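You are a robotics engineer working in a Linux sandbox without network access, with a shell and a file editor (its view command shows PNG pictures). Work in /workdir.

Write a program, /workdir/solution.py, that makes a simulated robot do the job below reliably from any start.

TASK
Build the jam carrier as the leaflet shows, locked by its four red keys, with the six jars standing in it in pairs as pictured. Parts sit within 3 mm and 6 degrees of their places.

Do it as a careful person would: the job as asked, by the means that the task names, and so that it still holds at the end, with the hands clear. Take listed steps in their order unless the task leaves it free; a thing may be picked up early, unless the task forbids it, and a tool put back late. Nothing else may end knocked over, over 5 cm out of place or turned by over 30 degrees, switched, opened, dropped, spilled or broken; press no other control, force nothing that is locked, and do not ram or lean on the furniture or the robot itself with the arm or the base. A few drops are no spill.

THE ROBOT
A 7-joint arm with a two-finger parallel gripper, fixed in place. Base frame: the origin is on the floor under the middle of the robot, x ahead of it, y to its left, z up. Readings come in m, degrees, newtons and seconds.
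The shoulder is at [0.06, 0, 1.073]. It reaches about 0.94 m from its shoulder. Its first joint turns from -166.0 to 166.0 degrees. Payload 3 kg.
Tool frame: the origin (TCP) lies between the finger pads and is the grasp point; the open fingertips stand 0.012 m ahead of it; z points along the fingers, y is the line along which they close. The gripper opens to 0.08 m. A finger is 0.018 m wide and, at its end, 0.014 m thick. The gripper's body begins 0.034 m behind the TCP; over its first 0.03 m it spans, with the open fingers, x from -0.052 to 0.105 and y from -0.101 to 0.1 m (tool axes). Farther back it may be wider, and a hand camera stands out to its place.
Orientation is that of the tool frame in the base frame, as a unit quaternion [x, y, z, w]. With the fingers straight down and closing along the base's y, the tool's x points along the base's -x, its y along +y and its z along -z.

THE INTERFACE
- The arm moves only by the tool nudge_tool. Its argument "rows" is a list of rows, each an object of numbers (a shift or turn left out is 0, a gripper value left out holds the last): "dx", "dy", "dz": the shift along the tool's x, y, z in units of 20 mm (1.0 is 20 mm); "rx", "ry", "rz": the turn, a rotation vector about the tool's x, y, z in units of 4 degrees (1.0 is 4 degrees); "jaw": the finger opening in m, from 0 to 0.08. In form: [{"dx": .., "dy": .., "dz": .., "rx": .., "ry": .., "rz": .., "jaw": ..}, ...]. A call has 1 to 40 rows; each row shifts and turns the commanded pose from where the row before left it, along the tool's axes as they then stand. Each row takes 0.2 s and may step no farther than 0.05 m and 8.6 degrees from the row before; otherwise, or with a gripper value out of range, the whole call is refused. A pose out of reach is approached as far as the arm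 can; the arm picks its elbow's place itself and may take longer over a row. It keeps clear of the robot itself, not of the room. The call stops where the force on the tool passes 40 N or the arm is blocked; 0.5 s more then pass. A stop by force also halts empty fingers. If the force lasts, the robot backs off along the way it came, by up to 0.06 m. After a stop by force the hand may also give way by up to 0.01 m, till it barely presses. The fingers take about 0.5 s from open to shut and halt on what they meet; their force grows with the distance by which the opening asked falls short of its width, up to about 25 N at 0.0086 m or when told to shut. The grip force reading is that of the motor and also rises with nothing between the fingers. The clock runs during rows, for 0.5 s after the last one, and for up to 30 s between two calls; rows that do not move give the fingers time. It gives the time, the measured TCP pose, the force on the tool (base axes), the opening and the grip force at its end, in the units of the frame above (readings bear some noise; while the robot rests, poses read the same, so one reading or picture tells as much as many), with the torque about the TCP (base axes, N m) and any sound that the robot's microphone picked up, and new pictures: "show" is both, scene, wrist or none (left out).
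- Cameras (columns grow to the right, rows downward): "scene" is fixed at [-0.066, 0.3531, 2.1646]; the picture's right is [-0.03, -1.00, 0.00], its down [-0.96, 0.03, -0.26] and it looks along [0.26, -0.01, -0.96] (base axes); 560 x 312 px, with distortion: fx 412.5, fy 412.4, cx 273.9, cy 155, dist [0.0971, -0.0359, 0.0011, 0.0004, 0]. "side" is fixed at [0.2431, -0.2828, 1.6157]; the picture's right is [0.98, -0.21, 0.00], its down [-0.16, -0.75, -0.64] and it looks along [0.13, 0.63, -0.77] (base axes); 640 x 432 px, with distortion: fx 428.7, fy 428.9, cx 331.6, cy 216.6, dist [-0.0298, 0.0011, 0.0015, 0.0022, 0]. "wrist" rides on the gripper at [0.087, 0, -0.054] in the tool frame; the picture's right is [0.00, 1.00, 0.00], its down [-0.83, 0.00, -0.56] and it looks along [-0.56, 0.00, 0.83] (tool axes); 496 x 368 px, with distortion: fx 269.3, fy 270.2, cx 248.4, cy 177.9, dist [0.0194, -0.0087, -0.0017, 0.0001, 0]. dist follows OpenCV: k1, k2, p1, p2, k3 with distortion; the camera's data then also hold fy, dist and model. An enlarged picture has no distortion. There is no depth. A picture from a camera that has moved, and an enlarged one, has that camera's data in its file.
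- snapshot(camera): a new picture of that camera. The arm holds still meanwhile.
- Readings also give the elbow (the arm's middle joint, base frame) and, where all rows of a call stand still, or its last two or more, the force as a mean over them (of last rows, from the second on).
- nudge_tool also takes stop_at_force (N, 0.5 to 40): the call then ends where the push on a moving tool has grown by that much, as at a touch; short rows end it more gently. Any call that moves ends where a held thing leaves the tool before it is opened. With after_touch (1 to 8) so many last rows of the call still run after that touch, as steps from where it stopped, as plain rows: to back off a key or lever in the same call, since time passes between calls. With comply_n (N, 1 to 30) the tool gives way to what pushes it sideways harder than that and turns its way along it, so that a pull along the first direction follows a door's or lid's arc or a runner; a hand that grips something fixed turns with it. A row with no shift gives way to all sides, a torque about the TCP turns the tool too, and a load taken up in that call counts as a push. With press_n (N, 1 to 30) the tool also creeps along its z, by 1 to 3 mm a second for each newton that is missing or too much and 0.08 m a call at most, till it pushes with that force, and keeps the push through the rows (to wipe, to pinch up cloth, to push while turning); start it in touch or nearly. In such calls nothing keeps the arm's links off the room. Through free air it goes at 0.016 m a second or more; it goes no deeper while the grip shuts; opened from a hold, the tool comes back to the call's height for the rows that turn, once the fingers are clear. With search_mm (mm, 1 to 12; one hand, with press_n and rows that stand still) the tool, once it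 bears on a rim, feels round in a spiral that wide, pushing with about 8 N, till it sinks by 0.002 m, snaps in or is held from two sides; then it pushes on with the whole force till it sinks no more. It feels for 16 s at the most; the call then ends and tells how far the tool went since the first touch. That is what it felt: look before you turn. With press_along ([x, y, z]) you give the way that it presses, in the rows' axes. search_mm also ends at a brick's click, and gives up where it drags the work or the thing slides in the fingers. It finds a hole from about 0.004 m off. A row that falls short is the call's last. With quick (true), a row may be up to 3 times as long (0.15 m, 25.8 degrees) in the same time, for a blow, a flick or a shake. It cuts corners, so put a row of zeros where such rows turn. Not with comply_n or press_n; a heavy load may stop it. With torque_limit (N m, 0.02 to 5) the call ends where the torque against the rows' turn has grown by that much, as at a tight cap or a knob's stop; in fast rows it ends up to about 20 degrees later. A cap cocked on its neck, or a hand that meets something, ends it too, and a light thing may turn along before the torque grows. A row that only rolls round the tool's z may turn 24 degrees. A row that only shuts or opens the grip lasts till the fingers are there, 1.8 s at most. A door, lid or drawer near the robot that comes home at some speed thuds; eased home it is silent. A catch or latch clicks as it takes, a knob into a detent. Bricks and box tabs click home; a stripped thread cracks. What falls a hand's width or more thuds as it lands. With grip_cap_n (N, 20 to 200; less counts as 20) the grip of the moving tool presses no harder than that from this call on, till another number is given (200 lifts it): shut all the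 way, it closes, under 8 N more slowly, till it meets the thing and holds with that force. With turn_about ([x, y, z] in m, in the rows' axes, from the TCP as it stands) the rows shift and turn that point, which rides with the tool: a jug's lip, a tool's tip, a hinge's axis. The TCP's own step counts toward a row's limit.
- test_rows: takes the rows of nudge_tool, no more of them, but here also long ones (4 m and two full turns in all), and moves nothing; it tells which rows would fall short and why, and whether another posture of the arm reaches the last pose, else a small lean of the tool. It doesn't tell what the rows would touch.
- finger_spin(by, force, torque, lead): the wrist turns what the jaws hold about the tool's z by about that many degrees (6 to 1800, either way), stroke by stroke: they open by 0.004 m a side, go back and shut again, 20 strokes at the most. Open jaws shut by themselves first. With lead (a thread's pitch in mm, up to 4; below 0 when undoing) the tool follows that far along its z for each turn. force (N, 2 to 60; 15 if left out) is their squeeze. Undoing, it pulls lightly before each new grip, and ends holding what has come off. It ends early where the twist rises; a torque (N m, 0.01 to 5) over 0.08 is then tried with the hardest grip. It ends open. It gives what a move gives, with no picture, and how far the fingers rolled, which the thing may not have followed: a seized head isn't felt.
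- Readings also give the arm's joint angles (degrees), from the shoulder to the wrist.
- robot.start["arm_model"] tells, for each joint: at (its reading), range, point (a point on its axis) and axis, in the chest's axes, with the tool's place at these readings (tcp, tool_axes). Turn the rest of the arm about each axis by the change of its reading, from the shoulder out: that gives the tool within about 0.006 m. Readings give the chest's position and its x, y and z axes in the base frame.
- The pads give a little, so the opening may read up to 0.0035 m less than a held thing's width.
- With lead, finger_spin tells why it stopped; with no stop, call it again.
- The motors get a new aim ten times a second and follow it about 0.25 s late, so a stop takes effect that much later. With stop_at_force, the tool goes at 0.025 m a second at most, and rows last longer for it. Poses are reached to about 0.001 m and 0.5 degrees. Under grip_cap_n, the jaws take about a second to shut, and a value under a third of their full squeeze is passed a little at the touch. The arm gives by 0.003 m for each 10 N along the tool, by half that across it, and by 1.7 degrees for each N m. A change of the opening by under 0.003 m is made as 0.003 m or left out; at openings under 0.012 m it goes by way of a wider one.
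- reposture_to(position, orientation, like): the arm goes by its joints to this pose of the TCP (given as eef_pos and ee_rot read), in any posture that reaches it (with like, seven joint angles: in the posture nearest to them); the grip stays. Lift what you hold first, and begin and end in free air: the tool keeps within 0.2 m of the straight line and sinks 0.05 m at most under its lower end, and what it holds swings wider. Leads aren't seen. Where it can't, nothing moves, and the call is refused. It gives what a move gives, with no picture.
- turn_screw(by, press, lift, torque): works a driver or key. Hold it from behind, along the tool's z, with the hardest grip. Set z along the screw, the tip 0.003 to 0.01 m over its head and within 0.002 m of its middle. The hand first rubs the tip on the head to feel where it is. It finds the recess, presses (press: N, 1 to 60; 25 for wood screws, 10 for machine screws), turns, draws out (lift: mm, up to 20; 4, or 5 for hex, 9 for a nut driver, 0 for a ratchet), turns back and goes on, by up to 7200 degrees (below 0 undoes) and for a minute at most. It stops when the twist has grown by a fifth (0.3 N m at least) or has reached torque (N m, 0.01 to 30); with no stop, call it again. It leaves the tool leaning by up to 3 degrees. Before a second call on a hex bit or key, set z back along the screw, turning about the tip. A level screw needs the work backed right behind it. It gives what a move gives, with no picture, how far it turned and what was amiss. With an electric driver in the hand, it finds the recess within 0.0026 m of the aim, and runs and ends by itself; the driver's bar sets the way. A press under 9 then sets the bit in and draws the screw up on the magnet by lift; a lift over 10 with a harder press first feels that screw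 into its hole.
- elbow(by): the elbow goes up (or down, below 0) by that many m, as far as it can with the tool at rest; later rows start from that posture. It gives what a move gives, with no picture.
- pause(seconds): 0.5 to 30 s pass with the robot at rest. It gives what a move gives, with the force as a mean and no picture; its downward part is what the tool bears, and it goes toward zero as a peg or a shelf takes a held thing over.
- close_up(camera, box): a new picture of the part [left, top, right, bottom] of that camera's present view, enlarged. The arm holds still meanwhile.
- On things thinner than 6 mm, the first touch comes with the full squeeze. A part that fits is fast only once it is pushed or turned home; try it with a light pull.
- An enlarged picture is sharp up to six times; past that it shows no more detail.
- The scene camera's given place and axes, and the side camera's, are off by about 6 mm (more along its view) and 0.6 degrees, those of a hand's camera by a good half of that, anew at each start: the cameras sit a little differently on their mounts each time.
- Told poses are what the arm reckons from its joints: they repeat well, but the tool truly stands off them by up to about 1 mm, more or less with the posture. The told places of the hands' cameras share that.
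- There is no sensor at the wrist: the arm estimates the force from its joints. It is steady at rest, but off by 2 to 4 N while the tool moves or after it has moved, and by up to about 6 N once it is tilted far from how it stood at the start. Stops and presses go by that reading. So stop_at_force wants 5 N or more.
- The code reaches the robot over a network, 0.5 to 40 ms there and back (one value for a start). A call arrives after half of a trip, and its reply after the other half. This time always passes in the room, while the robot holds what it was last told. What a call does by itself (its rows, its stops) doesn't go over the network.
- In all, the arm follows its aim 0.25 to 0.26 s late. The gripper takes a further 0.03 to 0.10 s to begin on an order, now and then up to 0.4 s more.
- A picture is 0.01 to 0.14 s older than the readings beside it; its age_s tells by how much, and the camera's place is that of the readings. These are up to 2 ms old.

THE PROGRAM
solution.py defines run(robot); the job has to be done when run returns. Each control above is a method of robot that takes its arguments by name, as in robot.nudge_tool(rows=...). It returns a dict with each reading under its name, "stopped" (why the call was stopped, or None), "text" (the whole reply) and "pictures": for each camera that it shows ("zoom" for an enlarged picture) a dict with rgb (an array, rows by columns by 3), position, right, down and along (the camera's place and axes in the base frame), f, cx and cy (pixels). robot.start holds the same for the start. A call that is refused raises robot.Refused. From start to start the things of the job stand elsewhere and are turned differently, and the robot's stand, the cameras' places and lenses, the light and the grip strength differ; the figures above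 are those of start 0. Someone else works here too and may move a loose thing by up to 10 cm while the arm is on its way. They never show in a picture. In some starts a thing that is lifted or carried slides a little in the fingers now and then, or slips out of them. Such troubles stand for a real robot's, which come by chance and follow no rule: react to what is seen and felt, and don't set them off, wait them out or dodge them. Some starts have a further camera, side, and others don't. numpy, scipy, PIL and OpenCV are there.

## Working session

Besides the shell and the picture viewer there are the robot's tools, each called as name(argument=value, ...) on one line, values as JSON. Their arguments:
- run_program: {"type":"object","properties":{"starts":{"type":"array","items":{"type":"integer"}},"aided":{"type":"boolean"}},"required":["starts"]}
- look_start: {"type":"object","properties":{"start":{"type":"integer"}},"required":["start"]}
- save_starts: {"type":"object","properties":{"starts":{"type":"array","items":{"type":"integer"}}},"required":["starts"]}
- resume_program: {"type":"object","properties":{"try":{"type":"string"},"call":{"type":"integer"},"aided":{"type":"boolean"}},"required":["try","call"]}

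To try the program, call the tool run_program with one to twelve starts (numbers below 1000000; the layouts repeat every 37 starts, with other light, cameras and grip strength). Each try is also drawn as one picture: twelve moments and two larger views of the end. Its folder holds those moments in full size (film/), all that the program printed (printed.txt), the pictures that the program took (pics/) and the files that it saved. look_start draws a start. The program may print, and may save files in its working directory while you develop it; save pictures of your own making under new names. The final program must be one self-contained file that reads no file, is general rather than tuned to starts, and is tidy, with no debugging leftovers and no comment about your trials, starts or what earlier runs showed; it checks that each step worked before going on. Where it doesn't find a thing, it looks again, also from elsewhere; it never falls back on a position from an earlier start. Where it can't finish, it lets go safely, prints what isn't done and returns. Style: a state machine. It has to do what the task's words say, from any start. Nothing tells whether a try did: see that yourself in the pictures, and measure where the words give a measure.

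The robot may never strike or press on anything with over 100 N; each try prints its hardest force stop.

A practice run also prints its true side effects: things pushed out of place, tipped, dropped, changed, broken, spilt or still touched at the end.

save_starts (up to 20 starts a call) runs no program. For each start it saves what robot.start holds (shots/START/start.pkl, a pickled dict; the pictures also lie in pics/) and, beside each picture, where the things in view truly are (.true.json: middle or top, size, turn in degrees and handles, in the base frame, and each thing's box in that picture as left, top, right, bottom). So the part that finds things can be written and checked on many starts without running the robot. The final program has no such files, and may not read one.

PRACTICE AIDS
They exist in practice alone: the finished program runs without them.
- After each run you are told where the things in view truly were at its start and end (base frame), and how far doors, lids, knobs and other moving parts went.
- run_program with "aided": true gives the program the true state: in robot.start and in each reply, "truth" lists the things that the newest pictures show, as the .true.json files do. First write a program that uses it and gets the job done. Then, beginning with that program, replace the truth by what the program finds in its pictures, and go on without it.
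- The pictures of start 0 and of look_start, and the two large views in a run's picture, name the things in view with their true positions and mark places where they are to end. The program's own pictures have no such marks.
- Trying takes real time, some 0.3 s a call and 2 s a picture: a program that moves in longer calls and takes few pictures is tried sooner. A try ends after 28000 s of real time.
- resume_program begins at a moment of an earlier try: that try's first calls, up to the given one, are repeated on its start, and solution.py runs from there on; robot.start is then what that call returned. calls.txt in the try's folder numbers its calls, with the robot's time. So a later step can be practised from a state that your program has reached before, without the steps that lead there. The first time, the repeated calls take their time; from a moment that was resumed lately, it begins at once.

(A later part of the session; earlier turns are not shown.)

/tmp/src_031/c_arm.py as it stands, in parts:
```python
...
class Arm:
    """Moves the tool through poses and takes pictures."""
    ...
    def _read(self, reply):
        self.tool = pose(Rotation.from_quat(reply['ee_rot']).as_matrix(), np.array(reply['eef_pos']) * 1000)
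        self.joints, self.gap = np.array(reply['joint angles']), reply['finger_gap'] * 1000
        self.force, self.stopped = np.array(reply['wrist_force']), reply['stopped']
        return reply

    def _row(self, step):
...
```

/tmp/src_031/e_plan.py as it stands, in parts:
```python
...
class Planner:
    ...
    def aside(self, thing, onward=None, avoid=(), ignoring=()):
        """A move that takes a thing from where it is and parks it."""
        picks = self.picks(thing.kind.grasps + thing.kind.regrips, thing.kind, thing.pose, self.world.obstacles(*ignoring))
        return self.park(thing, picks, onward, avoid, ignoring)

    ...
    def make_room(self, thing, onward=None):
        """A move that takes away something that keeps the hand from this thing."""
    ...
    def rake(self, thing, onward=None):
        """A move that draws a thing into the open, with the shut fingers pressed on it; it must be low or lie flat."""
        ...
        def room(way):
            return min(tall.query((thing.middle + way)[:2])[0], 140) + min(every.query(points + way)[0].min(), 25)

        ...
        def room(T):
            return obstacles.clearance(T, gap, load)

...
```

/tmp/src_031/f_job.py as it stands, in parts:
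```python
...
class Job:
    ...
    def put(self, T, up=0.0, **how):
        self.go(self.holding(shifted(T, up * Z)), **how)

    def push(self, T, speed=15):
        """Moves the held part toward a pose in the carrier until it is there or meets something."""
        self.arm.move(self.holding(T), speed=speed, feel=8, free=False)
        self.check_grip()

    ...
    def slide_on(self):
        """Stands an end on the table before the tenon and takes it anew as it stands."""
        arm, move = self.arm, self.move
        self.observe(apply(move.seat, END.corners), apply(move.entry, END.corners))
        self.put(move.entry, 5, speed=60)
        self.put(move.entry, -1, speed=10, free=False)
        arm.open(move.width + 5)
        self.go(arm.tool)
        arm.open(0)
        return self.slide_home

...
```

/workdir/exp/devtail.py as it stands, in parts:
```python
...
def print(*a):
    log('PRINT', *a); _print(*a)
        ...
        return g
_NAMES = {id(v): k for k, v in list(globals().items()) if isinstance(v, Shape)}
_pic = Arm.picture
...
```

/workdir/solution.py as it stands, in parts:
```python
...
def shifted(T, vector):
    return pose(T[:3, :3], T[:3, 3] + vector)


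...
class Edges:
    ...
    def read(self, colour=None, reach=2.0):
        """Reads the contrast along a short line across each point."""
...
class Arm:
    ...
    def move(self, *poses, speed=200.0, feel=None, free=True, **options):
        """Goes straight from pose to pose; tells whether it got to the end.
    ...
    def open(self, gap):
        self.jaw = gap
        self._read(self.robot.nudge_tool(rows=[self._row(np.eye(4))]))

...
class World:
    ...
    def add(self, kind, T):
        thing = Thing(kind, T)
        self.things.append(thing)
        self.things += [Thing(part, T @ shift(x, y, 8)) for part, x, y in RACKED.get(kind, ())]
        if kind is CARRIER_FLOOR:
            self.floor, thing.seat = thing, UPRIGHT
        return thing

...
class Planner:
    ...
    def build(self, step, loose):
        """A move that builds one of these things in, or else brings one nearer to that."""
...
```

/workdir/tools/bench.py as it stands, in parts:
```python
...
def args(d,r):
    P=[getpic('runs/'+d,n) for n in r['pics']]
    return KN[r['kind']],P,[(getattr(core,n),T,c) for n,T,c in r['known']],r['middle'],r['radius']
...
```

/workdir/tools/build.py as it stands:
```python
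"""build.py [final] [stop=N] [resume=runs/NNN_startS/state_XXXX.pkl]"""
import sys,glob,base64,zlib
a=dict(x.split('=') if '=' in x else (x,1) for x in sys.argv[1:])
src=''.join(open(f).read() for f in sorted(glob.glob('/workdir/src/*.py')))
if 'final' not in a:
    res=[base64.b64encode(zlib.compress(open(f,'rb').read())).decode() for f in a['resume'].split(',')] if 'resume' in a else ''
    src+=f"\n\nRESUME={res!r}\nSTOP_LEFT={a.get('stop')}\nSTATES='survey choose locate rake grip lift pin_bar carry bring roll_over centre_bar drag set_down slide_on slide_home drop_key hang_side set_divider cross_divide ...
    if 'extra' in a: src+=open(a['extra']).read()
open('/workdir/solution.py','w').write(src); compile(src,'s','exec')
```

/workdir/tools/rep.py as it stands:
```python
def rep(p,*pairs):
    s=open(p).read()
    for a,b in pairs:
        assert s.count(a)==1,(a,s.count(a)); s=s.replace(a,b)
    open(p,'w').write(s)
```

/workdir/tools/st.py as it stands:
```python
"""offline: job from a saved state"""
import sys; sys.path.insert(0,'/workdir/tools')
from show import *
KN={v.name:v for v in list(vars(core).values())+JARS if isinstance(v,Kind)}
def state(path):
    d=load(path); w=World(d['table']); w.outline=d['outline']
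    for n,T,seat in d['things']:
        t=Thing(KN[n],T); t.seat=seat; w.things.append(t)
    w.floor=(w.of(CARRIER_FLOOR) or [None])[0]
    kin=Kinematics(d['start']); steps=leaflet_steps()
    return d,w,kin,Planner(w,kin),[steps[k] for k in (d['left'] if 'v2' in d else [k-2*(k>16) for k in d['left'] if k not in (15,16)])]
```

```bash
cd /workdir; grep -B8 -A14 "the bar is not where it was" runs/031_start26/log.txt | cut -c1-170; echo; grep -A60 "call 645 pic 198" runs/031_start25/log.txt | grep -v "^fit" | cut -c1-170 | head -50; echo; grep -h -o -E "F \[[^]]*\]" runs/03[01]_start*/log.txt | python -c "
import sys,numpy as np
F=[np.linalg.norm([float(x) for x in l[3:-2].split()]) for l in sys.stdin]; F=np.sort(F)[::-1]; print(len(F),F[:25].round())"
```

```text
fit measure LID [218, 219, 217] six [-1.3 -0.6 -14.4 -1.5 0.4 0.] sup 0.44 n 147
RESULT tomato jar True [-1.7 -0.3 0.6 -0.9 0.7 0.] sup 0.46 n 147
== choose left 2 call 711 t 996.8 cpu 251 mb 311 q [24. -4. 7. 135. 1. 49. -47.]
== locate bar call 711 t 996.8 cpu 251 mb 311 q [24. -4. 7. 135. 1. 49. -47.]
fit sight BAR [221] six [-0.2 -0.5 0.5 -0. 0.1 -0.1] sup 0.96 n 174
fit sight BAR [221] six [-5. -2.2 -0.1 0. 0.1 -0.] sup 0.50 n 169
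fit sight BAR [221, 222] six [0. 0. 0.2 -0. 0.1 0.] sup 0.53 n 327
fit sight BAR [221, 222] six [0.1 -1.3 4.2 -0. 0.1 0.3] sup 0.49 n 321
TROUBLE the bar is not where it was call 717 pic 222
== recover bar call 717 t 1003.5 cpu 252 mb 311 q [43. 44. 8. 105. -5. 14. -8.]
move back_off True err [-0.3 0.5 0.] ang 0.20 F [0.7 -0.8 1.8] gap 33.8
== search bar call 719 t 1006.5 cpu 252 mb 311 q [41. 31. 11. 109. -4. 23. -9.]
fit sight END_RACK [223, 224] six [-0.1 0.6 -1. -0. -0.3 0.5] sup 0.85 n 360
FOUND bar [223, 224] (array([472. , 506.3, 746.6]), 'up', array([-0., 0., 1.]))
FOUND bar [225, 226] (array([472.2, 506. , 748.4]), 'up', array([0., 0., 1.]))
fit see_carrier group [227, 228] six [0.3 0.4 1. -0. 0.1 -0.] sup 0.77 n 789
== choose left 2 call 732 t 1027.8 cpu 256 mb 311 q [29. 3. -4. 128. 0. 49. -48.]
== locate bar call 732 t 1027.8 cpu 256 mb 311 q [29. 3. -4. 128. 0. 49. -48.]
fit sight BAR [230] six [-0.4 -0.3 -0.2 -0. 0.1 0.] sup 0.95 n 175
fit sight BAR [230] six [-6.1 1.4 -0.3 -0. 0.1 -0.] sup 0.50 n 166
fit sight BAR [230, 231] six [0.5 -0.1 -0.3 -0.1 0. 0.] sup 0.92 n 325
fit sight BAR [230, 231] six [-0.7 -1.7 -2. 0. 0.3 -0.] sup 0.48 n 316
== grip bar call 738 t 1035.9 cpu 257 mb 311 q [40. 56. 17. 75. -19. 70. -181.]

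TROUBLE the arm was stopped on its way: the held thing left the tool; the commanded pose is now the measured one call 645 pic 198
== recover bar call 645 t 864.9 cpu 164 mb 318 q [66. 9. -8. 146. 32. 32. -78.]
move back_off True err [0.1 0.1 0.1] ang 0.28 F [-2. -1.5 0.4] gap 25.2
== search bar call 648 t 868.7 cpu 164 mb 318 q [65. -6. -9. 145. 20. 45. -67.]
FOUND bar [199, 200, 201] (array([278.1, 387.5, 747.4]), 'up', array([-0., -0., 1.]))
REFUSED reposture_to it found no way there; nothing moved [-9.226146696442099, -46.89267675663667, 55.0, 161.12803889767122, 53.12622205348643, 59.82924109653054, -96.476
FOUND bar [202, 203] (array([278.2, 387.5, 747.9]), 'up', array([-0., -0., 1.]))
== choose left 2 call 671 t 901.4 cpu 169 mb 318 q [35. 10. 4. 119. -1. 52. -46.]
== locate bar call 671 t 901.4 cpu 169 mb 318 q [35. 10. 4. 119. -1. 52. -46.]
== grip bar call 679 t 911.5 cpu 169 mb 318 q [38. 27. 25. 132. -33. 44. -188.]
move grip True err [0.4 -0.3 0.3] ang 0.29 F [1. 0.1 0.4] gap 34.0
closed 19.6 F [-1. 0.3 0.6]
== lift bar call 681 t 914.1 cpu 169 mb 318 q [39. 31. 23. 130. -36. 41. -186.]
STOP nudge_tool stopped in row 6: the held thing left the tool; the commanded pose is now the measured one | clock: 915.5 eef_pos: [0.2744, 0.4077, 0.7794] ee_rot: [0.645
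move lift False err [0.4 -0.1 -12.9] ang 0.22 F [1. 0.2 -0.1] gap 0.0 part-seat [94.2 163.6 -105.6 -0.2 -0. -57.7]
TROUBLE the bar is not in the fingers call 682 pic 208
== recover bar call 682 t 915.5 cpu 169 mb 318 q [38. 28. 25. 132. -34. 43. -188.]
move back_off True err [-0.3 0.2 -0.2] ang 0.00 F [0.6 -0.3 -1.] gap 25.2
== search bar call 685 t 919.4 cpu 169 mb 318 q [32. 13. 33. 133. -22. 52. -197.]
FOUND bar [209, 210, 211] (array([277.4, 387.7, 747.5]), 'up', array([-0., 0., 1.]))
REFUSED reposture_to it found no way there; nothing moved [-9.137552056045735, -46.94639369759579, 55.0, 161.1448214218107, 53.14828869455283, 59.87214369747238, -96.5014
FOUND bar [212, 213] (array([277.9, 387.7, 748.1]), 'up', array([0., -0., 1.]))
== choose left 2 call 709 t 956.4 cpu 174 mb 318 q [33. 10. 6. 119. -1. 51. -46.]
== locate bar call 709 t 956.4 cpu 174 mb 318 q [33. 10. 6. 119. -1. 51. -46.]
== grip bar call 717 t 966.7 cpu 175 mb 318 q [34. 28. 29. 131. -35. 44. -187.]
move grip True err [-0.4 0. -0.4] ang 0.29 F [1. 0.5 0.9] gap 34.0
closed 19.6 F [-1. -0.1 0.9]
== lift bar call 719 t 969.4 cpu 175 mb 318 q [35. 32. 27. 130. -38. 42. -185.]
move lift True err [0. 0.1 0.2] ang 0.23 F [0.9 0.5 -1.2] gap 19.6 part-seat [95. 163.1 -91.3 0. -0.3 -57.8]
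== carry bar call 720 t 971.5 cpu 175 mb 318 q [33. 27. 30. 132. -34. 45. -188.]
== bring bar call 721 t 971.5 cpu 175 mb 318 q [33. 27. 30. 132. -34. 45. -188.]
== thread_bar bar call 734 t 989.8 cpu 176 mb 318 q [102. 26. -31. 113. -5. 47. 101.]
move go True err [-0.6 -0.2 -0.2] ang 0.46 F [1.3 -0.2 -1.] gap 19.6 part-seat [133.4 -0. -0.2 0.4 -0.1 -0.1]
move go True err [-0.5 0.2 -0.2] ang 0.12 F [0.8 0.8 -0.7] gap 19.6 part-seat [124.5 0.2 -0.2 0.1 0.1 0.]
move push True err [-0.5 0.6 -0.] ang 0.12 F [-0.1 0.8 -1.4] gap 19.6 part-seat [109.4 0.6 0. 0.1 0.1 0.]
expect 1.1 of 5.0 [0.2 0.8 -0.1 0.1 0.1 0.1]
move push True err [-0.8 0.4 -0.1] ang 0.16 F [0.7 -0. -0.8] gap 19.6 part-seat [-2.8 0.4 -0. 0.1 0.1 0.1]
expect 1.1 of 4.0 [-0.8 0.4 -0. 0.1 0.1 0.1]
== release bar call 744 t 1011.8 cpu 177 mb 318 q [89. 29. -32. 115. -4. 38. 87.]
== verify bar call 748 t 1015.4 cpu 177 mb 318 q [92. 19. -35. 112. -9. 50. 88.]

2244 [31. 23.  9.  9.  8.  7.  7.  6.  6.  6.  6.  6.  6.  6.  6.  6.  6.  6.
  6.  6.  6.  6.  5.  5.  5.]
```

```bash
cd /workdir; grep -n -E "F \[[^]]*(1[5-9]|2[0-9])\.[0-9]?[] ]" runs/03[01]_start*/log.txt | cut -c1-200; grep -h "move go" runs/03[01]_start*/log.txt | grep "part-seat \[-\?4[5-9]" | grep -o -E "F \[[^]]*\]" | awk '{print $4}' | tr -d ']' | sort -n | tr '\n' ' '
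```

```text
runs/030_start47/log.txt:105:move go True err [-0.4 -1.5 6.3] ang 0.49 F [1.6 0.2 23.1] gap 9.5 part-seat [46.8 -2.8 5.3 -0.5 -0.1 0.1]
-2.8 -1.1 -0.9 -0.9 -0.6 -0.4 -0.1 0. 0. 0.1 0.4 0.6 0.7 0.8 0.9 1.3 1.3 1.4 1.5 1.8 1.9 2.3 2.8 2.9 3. 3.1 3.6 4. 4.1 4.1 4.1 4.1 4.4 4.5 4.5 4.7 4.8 4.9 5.1 5.2 7.2 23.1 30.4 
```

```bash
cd /workdir; python - <<'E'
import sys; sys.path.insert(0,'tools')
from rep import rep
rep('src/f_job.py',("""        self.put(move.entry, 5, speed=60)
        self.put(move.entry, -1, speed=10, free=False)
""","""        self.put(move.entry, 14, speed=60)
        self.push(shifted(move.entry, -Z), speed=12)
"""))
E
python tools/build.py final && python -c "import runpy; runpy.run_path('solution.py')"; wc solution.py; python - <<'E'
import ast,re,collections
src=open('/workdir/solution.py').read(); t=ast.parse(src)
names=collections.Counter(re.findall(r'[A-Za-z_][A-Za-z_0-9]*',src))
defs=set()
for n in ast.walk(t):
    if isinstance(n,(ast.FunctionDef,ast.ClassDef)): defs.add(n.name)
    elif isinstance(n,ast.Name) and isinstance(n.ctx,ast.Store): defs.add(n.id)
    elif isinstance(n,ast.Attribute) and isinstance(n.ctx,ast.Store): defs.add(n.attr)
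    elif isinstance(n,ast.alias): defs.add((n.asname or n.name).split('.')[0])
    elif isinstance(n,ast.arg): defs.add(n.arg)
print('once:',sorted(d for d in defs if names[d]==1))
# unused locals / args
for f in ast.walk(t):
    if isinstance(f,ast.FunctionDef):
        st={n.id for n in ast.walk(f) if isinstance(n,ast.Name) and isinstance(n.ctx,ast.Store)}|{a.arg for a in f.args.args}
        ld={n.id for n in ast.walk(f) if isinstance(n,ast.Name) and isinstance(n.ctx,ast.Load)}
        u=st-ld-{'_','self'}
        if u: print('unused in',f.name,u)
stores={n.attr for n in ast.walk(t) if isinstance(n,ast.Attribute) and isinstance(n.ctx,ast.Store)}
loads={n.attr for n in ast.walk(t) if isinstance(n,ast.Attribute) and isinstance(n.ctx,ast.Load)}
print('attrs never read',stores-loads)
print('longest',max(map(len,src.split('\n'))), sum(len(l)>132 for l in src.split('\n')))
E
grep -n -E "^\s*#|  # " solution.py | cut -c1-170; grep -n -E "open\(|print\(|pickle|truth|import " solution.py | cut -c1-150; sed -n 1,30p solution.py
```

```text
  2479  16504 135743 solution.py
once: []
unused in rake {'onward'}
attrs never read {'force'}
longest 138 11
16:# ---------------------------------------------------------------- poses
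83:# ---------------------------------------------------------------- shapes
294:# ---------------------------------------------------------------- pictures
296:# Ranges of hue (degrees) and saturation in the plane of log(red / green) and log(blue / green), the table being grey,
297:# each with the least brightness for which it holds.
685:# ---------------------------------------------------------------- the arm
969:# ---------------------------------------------------------------- the things
990:# A way for the hand to a part: the number of the part's pose, and how much of the way runs along the fingers, not upright.
992:# A grasp with its cost, the width of what it grips and how much wider the fingers open. The planner adds `pick` and `drop`.
1225:# ---------------------------------------------------------------- planning
1230:# The room that building needs, in the carrier's frame: half length, half width and the height that may stand there.
1729:# ---------------------------------------------------------------- the job
1758:    # ------------------------------------------------------------ moving
1812:    # ------------------------------------------------------------ looking
1935:    # ------------------------------------------------------------ states: finding and fetching
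2084:    # ------------------------------------------------------------ states: placing
2290:    # ------------------------------------------------------------ states: checking and mending
2:import collections
3:import copy
4:import functools
5:import itertools
7:import cv2
8:import numpy as np
9:from scipy.ndimage import gaussian_filter1d
10:from scipy.spatial import ConvexHull, cKDTree
11:from scipy.spatial.transform import Rotation
947:    def open(self, gap):
1825:            self.arm.open(80)
2047:        arm.open(0)
2145:        arm.open(move.width + 5)
2147:        arm.open(0)
2296:        arm.open(self.move.width + min(room, self.move.hold.room))
2378:                print(f'The {thing.kind.name} does not look as if it is in its place.')
2395:            arm.open(max(arm.gap + 6, move.width + move.hold.room))
2473:        print(f'Stopped because {self.troubles[-1]}. Not done:', ', '.join(left) or 'the last look')
"""Builds the jam carrier. Lengths are in mm, angles in degrees, poses are 4 x 4 matrices."""
import collections
import copy
import functools
import itertools

import cv2
import numpy as np
from scipy.ndimage import gaussian_filter1d
from scipy.spatial import ConvexHull, cKDTree
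from scipy.spatial.transform import Rotation

X, Y, Z = np.eye(3)


# ---------------------------------------------------------------- poses

def pose(rotation=None, position=(0, 0, 0)):
    T = np.eye(4)
    if rotation is not None:
        T[:3, :3] = rotation
    T[:3, 3] = position
    return T


def shift(x=0.0, y=0.0, z=0.0):
    return pose(None, (x, y, z))


def spin(axis, angle):
```

```bash
cd /workdir; sed -n 71,312p src/e_plan.py; awk 'length>132 {print FILENAME": "FNR": "length}' src/*.py
```

```text
class Planner:
    def __init__(self, world, kinematics):
        self.world, self.kinematics = world, kinematics
        self.lean_strains = {}
        self.site, self.room, self.lane, self.stuck = None, ROOM, [], []

    def costs(self, tools, gaps, obstacles, rises=(0, 15, 40, 70, HOVER), least=0.8, back=0):
        """For each pose of the tool, what it costs to come down to it, the last `back` along the fingers; infinite where it can't."""
        q, spare = self.kinematics.solve(tools)
        spare = np.minimum(spare, self.kinematics.leading_to([shifted(T @ shift(0, 0, -back), rises[-1] * Z) for T in tools], q)[1])
        forearms, gaps = self.kinematics.forearm(q), np.broadcast_to(gaps, len(tools))
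        costs = np.full(len(tools), np.inf)
        for k in np.flatnonzero(spare > 2):
            room = obstacles.arm_clearance(forearms[k])
            for behind, rise in [(behind, 0) for behind in range(0, back, 15)] + [(back, rise) for rise in rises]:
                if room > least:
                    room = min(room, obstacles.clearance(shifted(tools[k] @ shift(0, 0, -behind), rise * Z), gaps[k]))
            if room > least:
                costs[k] = max(8 - room, 0) ** 2 / 8 + max(14 - spare[k], 0) ** 2 / 40 + max(abs(q[k, 4]) - 70, 0) / 40
        return costs

    def narrow(self, holds, poses, obstacles, choice, room=np.inf, backs=(0, 30)):
        """The holds that work on a part at one of the poses, the cheapest first, each with its access noted as `choice`."""
        found = []
        for back in backs:
            if holds:
                gaps = [hold.width + min(room, hold.room) for hold in holds for _ in poses]
                costs = self.costs([T @ hold.pose for hold in holds for T in poses], gaps, obstacles, back=back).reshape(len(holds), -1)
                found += [hold._replace(cost=hold.cost + cost.min() + back / 15, **{choice: Access(cost.argmin(), back)})
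                          for hold, cost in zip(holds, costs) if cost.min() < np.inf]
                holds = [hold for hold, cost in zip(holds, costs) if cost.min() == np.inf]
        return sorted(found, key=lambda hold: hold.cost)

    def picks(self, holds, kind, T, obstacles):
        return self.narrow(holds, [T @ turn for turn in kind.turns], obstacles, 'pick')

    def next_move(self, step, may_drag):
        """What to do next toward a step: clear the site, drag the floor there, regrip the part or build it in."""
        world = self.world
        self.site, hold = self.best_site() if may_drag else (world.floor.pose, None)
        path = [] if hold is None else self.drag_path(self.site)
        self.lane = [apply(T, FLOOR.cloud[::5]) for T in path]
        for thing in self.movable():
            points = apply(thing.pose, thing.shape.cloud)
            in_lane = any(intrusion(points, T, FLOOR_ROOM).max() > 0 for T in path[1:])
            hemmed = may_drag and intrusion(apply(thing.pose, thing.kind.reach), self.site, CARRIER_ROOM).max() > 0
            in_way = in_lane or intrusion(points, self.site, step.room[:1]).max() > 8
            if in_way or hemmed or intrusion(points, self.site, step.room).max() > (0 if may_drag else 8):
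                for self.room in [step.room] + [step.room[:1]] * bool(in_way):
                    move = self.aside(thing) or self.make_room(thing)
                    if move:
                        return move
                if in_way and may_drag and thing not in self.stuck:
                    self.stuck.append(thing)
                    return self.next_move(step, may_drag)
                self.room = FLOOR_ROOM
                move = self.aside(thing) if in_lane else in_way and self.rake(thing)
                if move or in_lane:
                    return move
        self.room = step.room
        if hold is not None:
            return Move(world.floor, hold, self.site, 'drag')
        if step.method in BAR_SHOVES:
            return self.shove(step)
        loose = [t for t in world.of(step.kind) if t.seat is None]
        strays = [t for t in loose if t.stance or intrusion(t.middle, world.floor.pose, CARRIER_ROOM) > -10]
        return (self.build(step, strays) if 0 < len(strays) < len(loose) else None) or self.build(step, loose)

    def movable(self):
        return [t for t in self.world.things if t.kind in MOVABLE and t.seat is None]

    def shove(self, step):
        """A move that takes the bar as it hangs in the carrier, to slide it along."""
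        bar, hold, options = self.world.bar, BAR_SHOVES[step.method], []
        for seat, entry in step.goals:
            turn = np.argmin([apart(bar.seat @ turn, seat)[1] for turn in bar.kind.turns])
            if step is CENTRE_BAR or (inv(seat) @ bar.seat)[0, 3] < 0:
                cost = self.costs([bar.pose @ bar.kind.turns[turn] @ hold.pose], hold.width + hold.room, self.world.obstacles())
                options.append((cost[0], Move(bar, hold._replace(pick=Access(turn)), entry, step.method, step, seat)))
        return min(options, key=lambda option: option[0])[1]

    def build(self, step, loose):
        """A move that builds one of these things in, or else brings one nearer to that."""
        world, kind = self.world, step.kind
        entries = [world.floor.pose @ entry for _, entry in step.goals]
        arrivals = self.narrow(kind.grasps, entries, world.obstacles(*loose), 'drop', room=4, backs=(0,))
        options = [(hold.cost + np.linalg.norm(thing.middle - self.kinematics.shoulder) / 100, thing, hold)
                   for thing in loose for hold in self.picks(arrivals, kind, thing.pose, world.obstacles())[:1]]
        if options:
            _, thing, hold = min(options, key=lambda option: option[0])
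            seat, entry = step.goals[hold.drop.number]
            return Move(thing, hold, entry, step.method, step, seat)
        loose.sort(key=lambda t: t.stance)
        for attempt, thing in itertools.product((self.aside, self.make_room, self.rake), loose if arrivals else ()):
            move = attempt(thing, arrivals)
            if move:
                return move
        return None

    def grid(self, pitch):
        """Places on the table within easy reach."""
        span = np.arange(-760, 761, pitch)
        places = np.array([(x, y, 0) for x in span for y in span if 330 < np.hypot(x, y) < 750], float)
        places += np.r_[self.kinematics.shoulder[:2], self.world.table]
        return places[self.world.inside(places, TABLE_MARGIN) > 0]

    def spots(self, thing, rest, avoid):
        """Poses on free parts of the table, outside the room of the site, the roomiest first."""
        world = self.world
        others = np.vstack([apply(T, shape.cloud[::3]) for shape, T in world.bodies(thing)] + self.lane + list(avoid))
        tree = cKDTree(others[:, :2])
        places = self.grid(25)
        places = places[(tree.query(places[:, :2])[0] > 25) & (np.linalg.norm((places - thing.middle)[:, :2], axis=1) > 30)]
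        centred = shift(*-apply(rest, thing.shape.middle)[:2]) @ rest
        outline = apply(centred, thing.shape.cloud[::9])
        needed, ranked = self.room if thing.kind in MOVABLE else FLOOR_ROOM, []
        for yaw in range(0, 1 if thing.kind in JARS and rest is UPRIGHT else 360, 30):
            points = apply(spin(Z, yaw), outline) + places[:, None]
            room = tree.query(points[..., :2])[0].min(1)
            reach = apply(spin(Z, yaw) @ centred, thing.kind.reach) + places[:, None]
            depth = np.maximum(intrusion(points, self.site, needed).max(1), intrusion(reach, self.site, CARRIER_ROOM).max(1))
            free = (room > 14) & (depth < -8) & (world.inside(points, TABLE_MARGIN).min(1) > -10)
            cost = 0.05 * np.linalg.norm(places - thing.middle, axis=1) - np.minimum(room, 90)
            ranked += [(cost[k], shift(*places[k]) @ spin(Z, yaw) @ centred) for k in np.flatnonzero(free)]
        return [(T, None) for _, T in sorted(ranked, key=lambda spot: spot[0])][:300]

    def slots(self, thing, rest):
        """Free poses in the racks, each with its slot: a snug one for an upright plate, a wide one for a plate leaning on end."""
        world, thickness = self.world, 2 * thing.shape.high[1]
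        centred = shift(*-apply(rest, thing.shape.middle)[:2]) @ rest
        length = apply(centred, thing.shape.corners)[:, 0].max()
        tree = cKDTree(world.obstacles(thing, *world.of(RACK_OF_SIDES), *world.of(RACK_OF_ENDS)).points)
        options = []
        for slot in SLOTS:
            (half, _, top), play = slot.rack.shape.high, slot.width - thickness
            for sense in ([0] * int(play == 1)) if rest is UPRIGHT else [1, -1] * int(slot.width > 8):
                leaning = slot._replace(rack=world.of(slot.rack)[0], lean=sense * np.degrees(np.arctan(play / (top - 8))))
                for share, turn in itertools.product((0, 0.5, -0.5, 0.9, -0.9), BOTH_WAYS):
                    T = leant(leaning) @ leaning.rack.pose @ shift(share * (half - length), slot.y, 8) @ turn @ centred
                    far = np.linalg.norm((T[:3, 3] - self.kinematics.shoulder)[:2])
                    if tree.query(apply(T, thing.shape.cloud[::3]))[0].min() > 10:
                        options.append((abs(share) - min(play, 3) + max(far - 700, 0) / 60, T, leaning))
        return [(T, slot) for _, T, slot in sorted(options, key=lambda option: option[0])]

    def aside(self, thing, onward=None, avoid=(), ignoring=()):
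        """A move that takes a thing from where it is and parks it."""
        picks = self.picks(thing.kind.grasps + thing.kind.regrips, thing.kind, thing.pose, self.world.obstacles(*ignoring))
        return self.park(thing, picks, onward, avoid, ignoring)

    def park(self, thing, holds, onward=None, avoid=(), ignoring=()):
        """A move that puts a thing down in the handiest rest that one of the holds allows.

        With `onward`, it goes where one of those holds can take it or, if it is not yet upright, where it can be turned further.
        """
        def suiting(rests, choice):
            return [hold for hold in choice if any(bare.clearance(rest @ turn @ hold.pose, hold.width + 10) > 0.9
                                                   for rest in rests for turn in BOTH_WAYS)]

        def leeway(hold):
            return beside.clearance(spot @ kind.turns[hold.pick.number] @ hold.pose, hold.width + hold.room) > 4

        kind, others = thing.kind, self.world.bodies(thing, *ignoring)
        bare, beside = Obstacles([], -8 * (kind in PLATES)), Obstacles(others, self.world.table - 4)
        for number, rest in enumerate(kind.rests[:thing.stance + 1]):
            slotted, fitting = kind in PLATES and number < 2, suiting([rest], holds)
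            following = suiting(kind.rests[:number], suiting([rest], kind.regrips))[:12] if number else (onward or [])[:8]
            if onward and number == thing.stance and self.picks(following, kind, thing.pose, self.world.obstacles(*ignoring)):
                break
            for spot, slot in (self.slots(thing, rest) if slotted else self.spots(thing, rest, avoid)) if fitting else ():
                obstacles = Obstacles(others + [(thing.shape, spot)], self.world.table)
                for hold in self.narrow(fitting[:12], [spot @ T for T in kind.turns], obstacles, 'drop', room=10)[:1]:
                    entry = spot @ kind.turns[hold.drop.number]
                    if slot and self.costs([leant(slot, -1) @ entry @ hold.pose], hold.width, beside) == np.inf:
                        continue
                    if not (onward and following) or any(map(leeway, self.picks(following, kind, spot, obstacles))):
                        return Move(thing, hold, entry, 'slot_in' if slot else 'set_down', slot=slot)
        return None

    def make_room(self, thing, onward=None):
        """A move that takes away something that keeps the hand from this thing."""
        near = sorted((t for t in self.movable() if t is not thing),
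                      key=lambda t: np.linalg.norm(apply(t.pose, t.shape.cloud) - thing.middle, axis=1).min())[:4]
        ring = np.array([thing.middle + r * level(a) for r in (50, 100) for a in range(0, 360, 20)])
        for group in [g for size in (1, 2, 3) for g in itertools.combinations(near, size)]:
            for blocker in group if self.aside(thing, onward, ignoring=group) else ():
                move = self.aside(blocker, avoid=[ring])
                if move:
                    return move
        return None

    def rake(self, thing, onward=None):
        """A move that draws a thing into the open, with the shut fingers pressed on it; it must be low or lie flat."""
        world, kind, shape = self.world, thing.kind, thing.shape
        upward = shape.normals @ thing.pose[2, :3] > 0.85
        normal = shape.normals[upward.argmax()]
        if kind in JARS or not upward.any() or np.ptp(shape.corners @ normal) > (40 if kind is RED_KEY and thing.stance else 21):
            return None
        inward = cKDTree(shape.rim[:, :3]).query(shape.skin)[0] * upward
        face = shape.skin[inward > min(inward.max() - 1, 5)]
        touches = [face[np.linalg.norm(face - shape.middle - share * size, axis=1).argmin()]
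                   for size in np.diag(shape.high - shape.low) for share in (0, 0.2, -0.2, 0.4, -0.4)]
        holds = [Hold(np.linalg.norm(touch - thing.middle) / 15 + (touch - thing.middle)[2] / 3 + abs(lean) / 30,
                      inv(thing.pose) @ shift(*touch) @ spin(Z, yaw) @ grasp(0, tip_depth(lean) + 6, lean), 0, 0)
                 for touch in apply(thing.pose, np.unique(touches, axis=0))
                 for yaw in range(0, 360, 30) for lean in (0, 25, -25, 45, -45)]
        holds = self.narrow(holds, [thing.pose], world.obstacles(), 'pick')[:40]
        flat = resting(shape, pose(Rotation.align_vectors([Z], [thing.pose[:3, :3] @ normal])[0].as_matrix() @ thing.pose[:3, :3]))
        flat = shifted(flat, (thing.middle - apply(flat, shape.middle)) * (1, 1, 0) + world.table * Z)
        others, moves = world.obstacles(thing), []

        def passes(hold, way):
            tools = [shifted(thing.pose @ hold.pose, share * way - 4 * Z) for share in np.linspace(0, 1, 8)]
            low = shifted(tools[-1], (world.table + 19 - tools[-1][2, 3]) * Z)
            return min(others.clearance(T, 0) for T in tools) > 1 and self.costs([low], 0, others) < np.inf

        for way in self.outlets(thing, others) if holds else ():
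            for hold in itertools.islice((hold for hold in holds if passes(hold, way)), 1):
                moves.append(Move(thing, hold, shifted(flat, way), 'rake'))
                obstacles = Obstacles(world.bodies(thing) + [(shape, moves[-1].entry)], world.table)
                if self.picks(kind.grasps + kind.regrips, kind, moves[-1].entry, obstacles):
                    return moves[-1]
        return moves[0] if moves else None

    def outlets(self, thing, others):
        """Straight ways along which a thing can slide to where there is more room, the best first."""
        def room(way):
            return min(tall.query((thing.middle + way)[:2])[0], 140) + min(every.query(points + way)[0].min(), 25)

        def rubbing(way):
            return (every.query(points + way, distance_upper_bound=2.5)[0] < np.inf).sum()

        points, every = apply(thing.pose, thing.shape.cloud[::2]) + 3.5 * Z, cKDTree(others.points)
        tall = cKDTree(others.points[others.points[:, 2] > self.world.table + 35, :2])
        most, ways = 1.3 * rubbing(0 * Z) + 2, []
        for direction in map(level, range(0, 360, 20)):
            for far in range(5, 200, 5):
                if rubbing(far * direction) > most or self.world.inside(points + far * direction, TABLE_MARGIN).min() < -20:
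                    break
                if far % 25 == 0:
                    ways.append((room(far * direction) - 0.15 * far, far * direction))
        return [way for gain, way in sorted(ways, key=lambda option: -option[0])[:20] if gain > room(0 * Z) + 5]

src/b_vision.py: 281: 133
src/b_vision.py: 299: 135
src/b_vision.py: 344: 135
src/d_world.py: 66: 135
src/d_world.py: 88: 134
src/d_world.py: 93: 138
src/d_world.py: 243: 133
src/e_plan.py: 78: 134
src/e_plan.py: 98: 136
src/f_job.py: 46: 134
src/f_job.py: 205: 134
```

```bash
cd /workdir; python - <<'E'
import sys; sys.path.insert(0,'tools')
from rep import rep
rep('src/e_plan.py',("""                for self.room in [step.room] + [step.room[:1]] * bool(in_way):
                    move = self.aside(thing) or self.make_room(thing)
""","""                for room in (step.room, step.room[:1]) if in_way else (step.room,):
                    self.room = room
                    move = self.aside(thing) or self.make_room(thing)
"""),("""        for attempt, thing in itertools.product((self.aside, self.make_room, self.rake), loose if arrivals else ()):
            move = attempt(thing, arrivals)
""","""        attempts = (functools.partial(self.aside, onward=arrivals), functools.partial(self.make_room, onward=arrivals), self.rake)
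        for attempt, thing in itertools.product(attempts, loose if arrivals else ()):
            move = attempt(thing)
"""),("def rake(self, thing, onward=None):","def rake(self, thing):"))
rep('src/c_arm.py',("""        self.force, self.stopped = np.array(reply['wrist_force']), reply['stopped']
        return reply
""","""        self.stopped = reply['stopped']
"""))
rep('exp/devtail.py',("_NAMES = {id(v)","""_rd = Arm._read
def _read2(self, reply):
    _rd(self, reply); self.force = np.array(reply['wrist_force'])
Arm._read = _read2
_NAMES = {id(v)"""))
E
grep -n "_read(" src/*.py | cut -c1-110; grep -n "\.rake(" src/*.py tools/*.py exp/*.py | cut -c1-140; cat exp/x_drop.py; echo; cat exp/x_tip.py | head -30
```

```text
src/c_arm.py:191:        self._read(robot.start)
src/c_arm.py:194:    def _read(self, reply):
src/c_arm.py:218:            self._read(self.robot.nudge_tool(rows=[self._row(inv(a) @ b) for a, b in zip(part
src/c_arm.py:257:            self._read(self.robot.reposture_to(position=(T[:3, 3] / 1000).tolist(), like=join
src/c_arm.py:266:        self._read(self.robot.nudge_tool(rows=[self._row(np.eye(4))]))
src/e_plan.py:128:                move = self.aside(thing) if in_lane else in_way and self.rake(thing)


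# ---- development only: let go of things at random to test the recoveries
DROP = dict(key=0.5, jar=0.3, bar=0.5)
_inj = dict(rng=None, done=set())
def _lose(job, poses):
    arm = job.arm; arm.jaw = min(job.move.width + 9, 80)
    arm.move(*poses); arm.open(arm.jaw); arm.open(0)
    log('   INJECT', job.move.thing.kind.name, 'lowest %.0f' % (apply(arm.tool @ job.held, job.move.thing.shape.corners)[:, 2].min() - job.world.table), 'in carrier', apply(job.in_carrier(), job.move.thing.shape.middle), 'gap %.1f' % arm.gap)
    raise Trouble('let go on purpose')
_lift0, _bring0 = Job.lift, Job.bring
def _lift1(self):
    if _inj['rng'] is None: _inj['rng'] = np.random.default_rng(int(abs(self.arm.mount[:3, 3]).sum() * 1000) + SEED)
    rng, m = _inj['rng'], self.move; key = (len(self.steps), m.thing.kind.name); _inj['at'] = None
    p = [v for k, v in DROP.items() if k in m.thing.kind.name]
    if m.step and key not in _inj['done']:
        _inj['done'].add(key)
        if p and rng.random() < p[0]:
            if rng.random() < 0.25:
                self.go(shifted(self.arm.aim, rng.uniform(5, 25) * Z), speed=60); _lose(self, [shifted(self.arm.aim, 15 * Z)])
            _inj['at'] = rng.uniform(0.1, 0.95)
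    return _lift0(self)
def _bring1(self):
    at, _inj['at'] = _inj.get('at'), None
    if at is None: return _bring0(self)
    arm = self.arm
    def follow(sweep, goal):
        del arm.follow
        k = max(int(at * (len(sweep) - 1)), 1); T = arm.kinematics.forward(sweep)[0]
        Arm.follow(arm, sweep[:k + 1], T[k])
        _lose(self, list(T[min(k + 1, len(sweep) - 1):][:3]))
    arm.follow = follow
    return _bring0(self)
Job.lift, Job.bring = _lift1, _bring1
SEED = 0



# ---- development only: tip jars over to test the recoveries
_inj = dict(rng=None, done=set())
_carry0 = Job.carry
def _carry1(self):
    if _inj['rng'] is None: _inj['rng'] = np.random.default_rng(int(abs(self.arm.mount[:3, 3]).sum() * 1000))
    rng, m, arm = _inj['rng'], self.move, self.arm; key = len(self.steps)
    if m.step and m.thing.kind in JARS and key not in _inj['done']:
        _inj['done'].add(key)
        if rng.random() < 0.5:
            obs = self.world.obstacles(m.thing); load = (JAR, self.held)
            for k in range(200):
                T = shifted(arm.aim, rng.uniform(25, 60) * Z + rng.normal(size=3) * (25, 25, 0)) @ spin(Z, rng.uniform(-40, 40)) @ spin(Y, rng.choice([-1, 1]) * rng.uniform(40, 55))
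                if self.arm.kinematics.solve([T])[1][0] > 10 and obs.clearance(T, 80, load) > 8:
                    self.go(shifted(arm.aim, 50 * Z)); self.travel(T, T); arm.open(70); arm.open(0)
                    log('   INJECT', m.thing.kind.name, 'tipped'); raise Trouble('let go on purpose')
    return _carry0(self)
_carry1.__name__ = 'carry'
Job.carry = _carry1
```

```bash
cd /workdir; sed -i 's/^DROP = .*/DROP = dict(key=0.3, jar=0.15, bar=0.4, end=0.15, side=0.15, divider=0.12)/; s/^SEED = 0/SEED = 1/' exp/x_drop.py
python tools/build.py extra=exp/x_drop.py && python -c "import runpy; runpy.run_path('solution.py')" && OMP_NUM_THREADS=1 timeout 400 python tools/plantest.py "[0,8]"; du -sh runs; df -h /workdir | tail -1
```

```text
0:  [set_down quince jar 0]37/75 [drag floor 0] e51/53 e47/53 k88/99 [set_down key 0]29/45 k31/68 s67/124 s79/125 l112/184 s165/212 s65/173F q79/124 quince jar@8129/184 damson jar@8105/135 damson jar@8145/184 tomato jar@866/124 tomato jar@843/124 bar@1863/175 k66/184 k52/184 t 49
8:  [set_down bar 18]45/69 [drag floor 0] e50/53 e53/54 k192/204F k97/184 s91/124 s111/176 l73/118 s119/146 s94/145 q48/124 quince jar@877/124 damson jar@875/124 damson jar@872/124 tomato jar@849/124 tomato jar@22108/184 b71/177 k103/184 k45/184 t 41
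13G	runs
/dev/vda        252G   14G   68G  18% /
```

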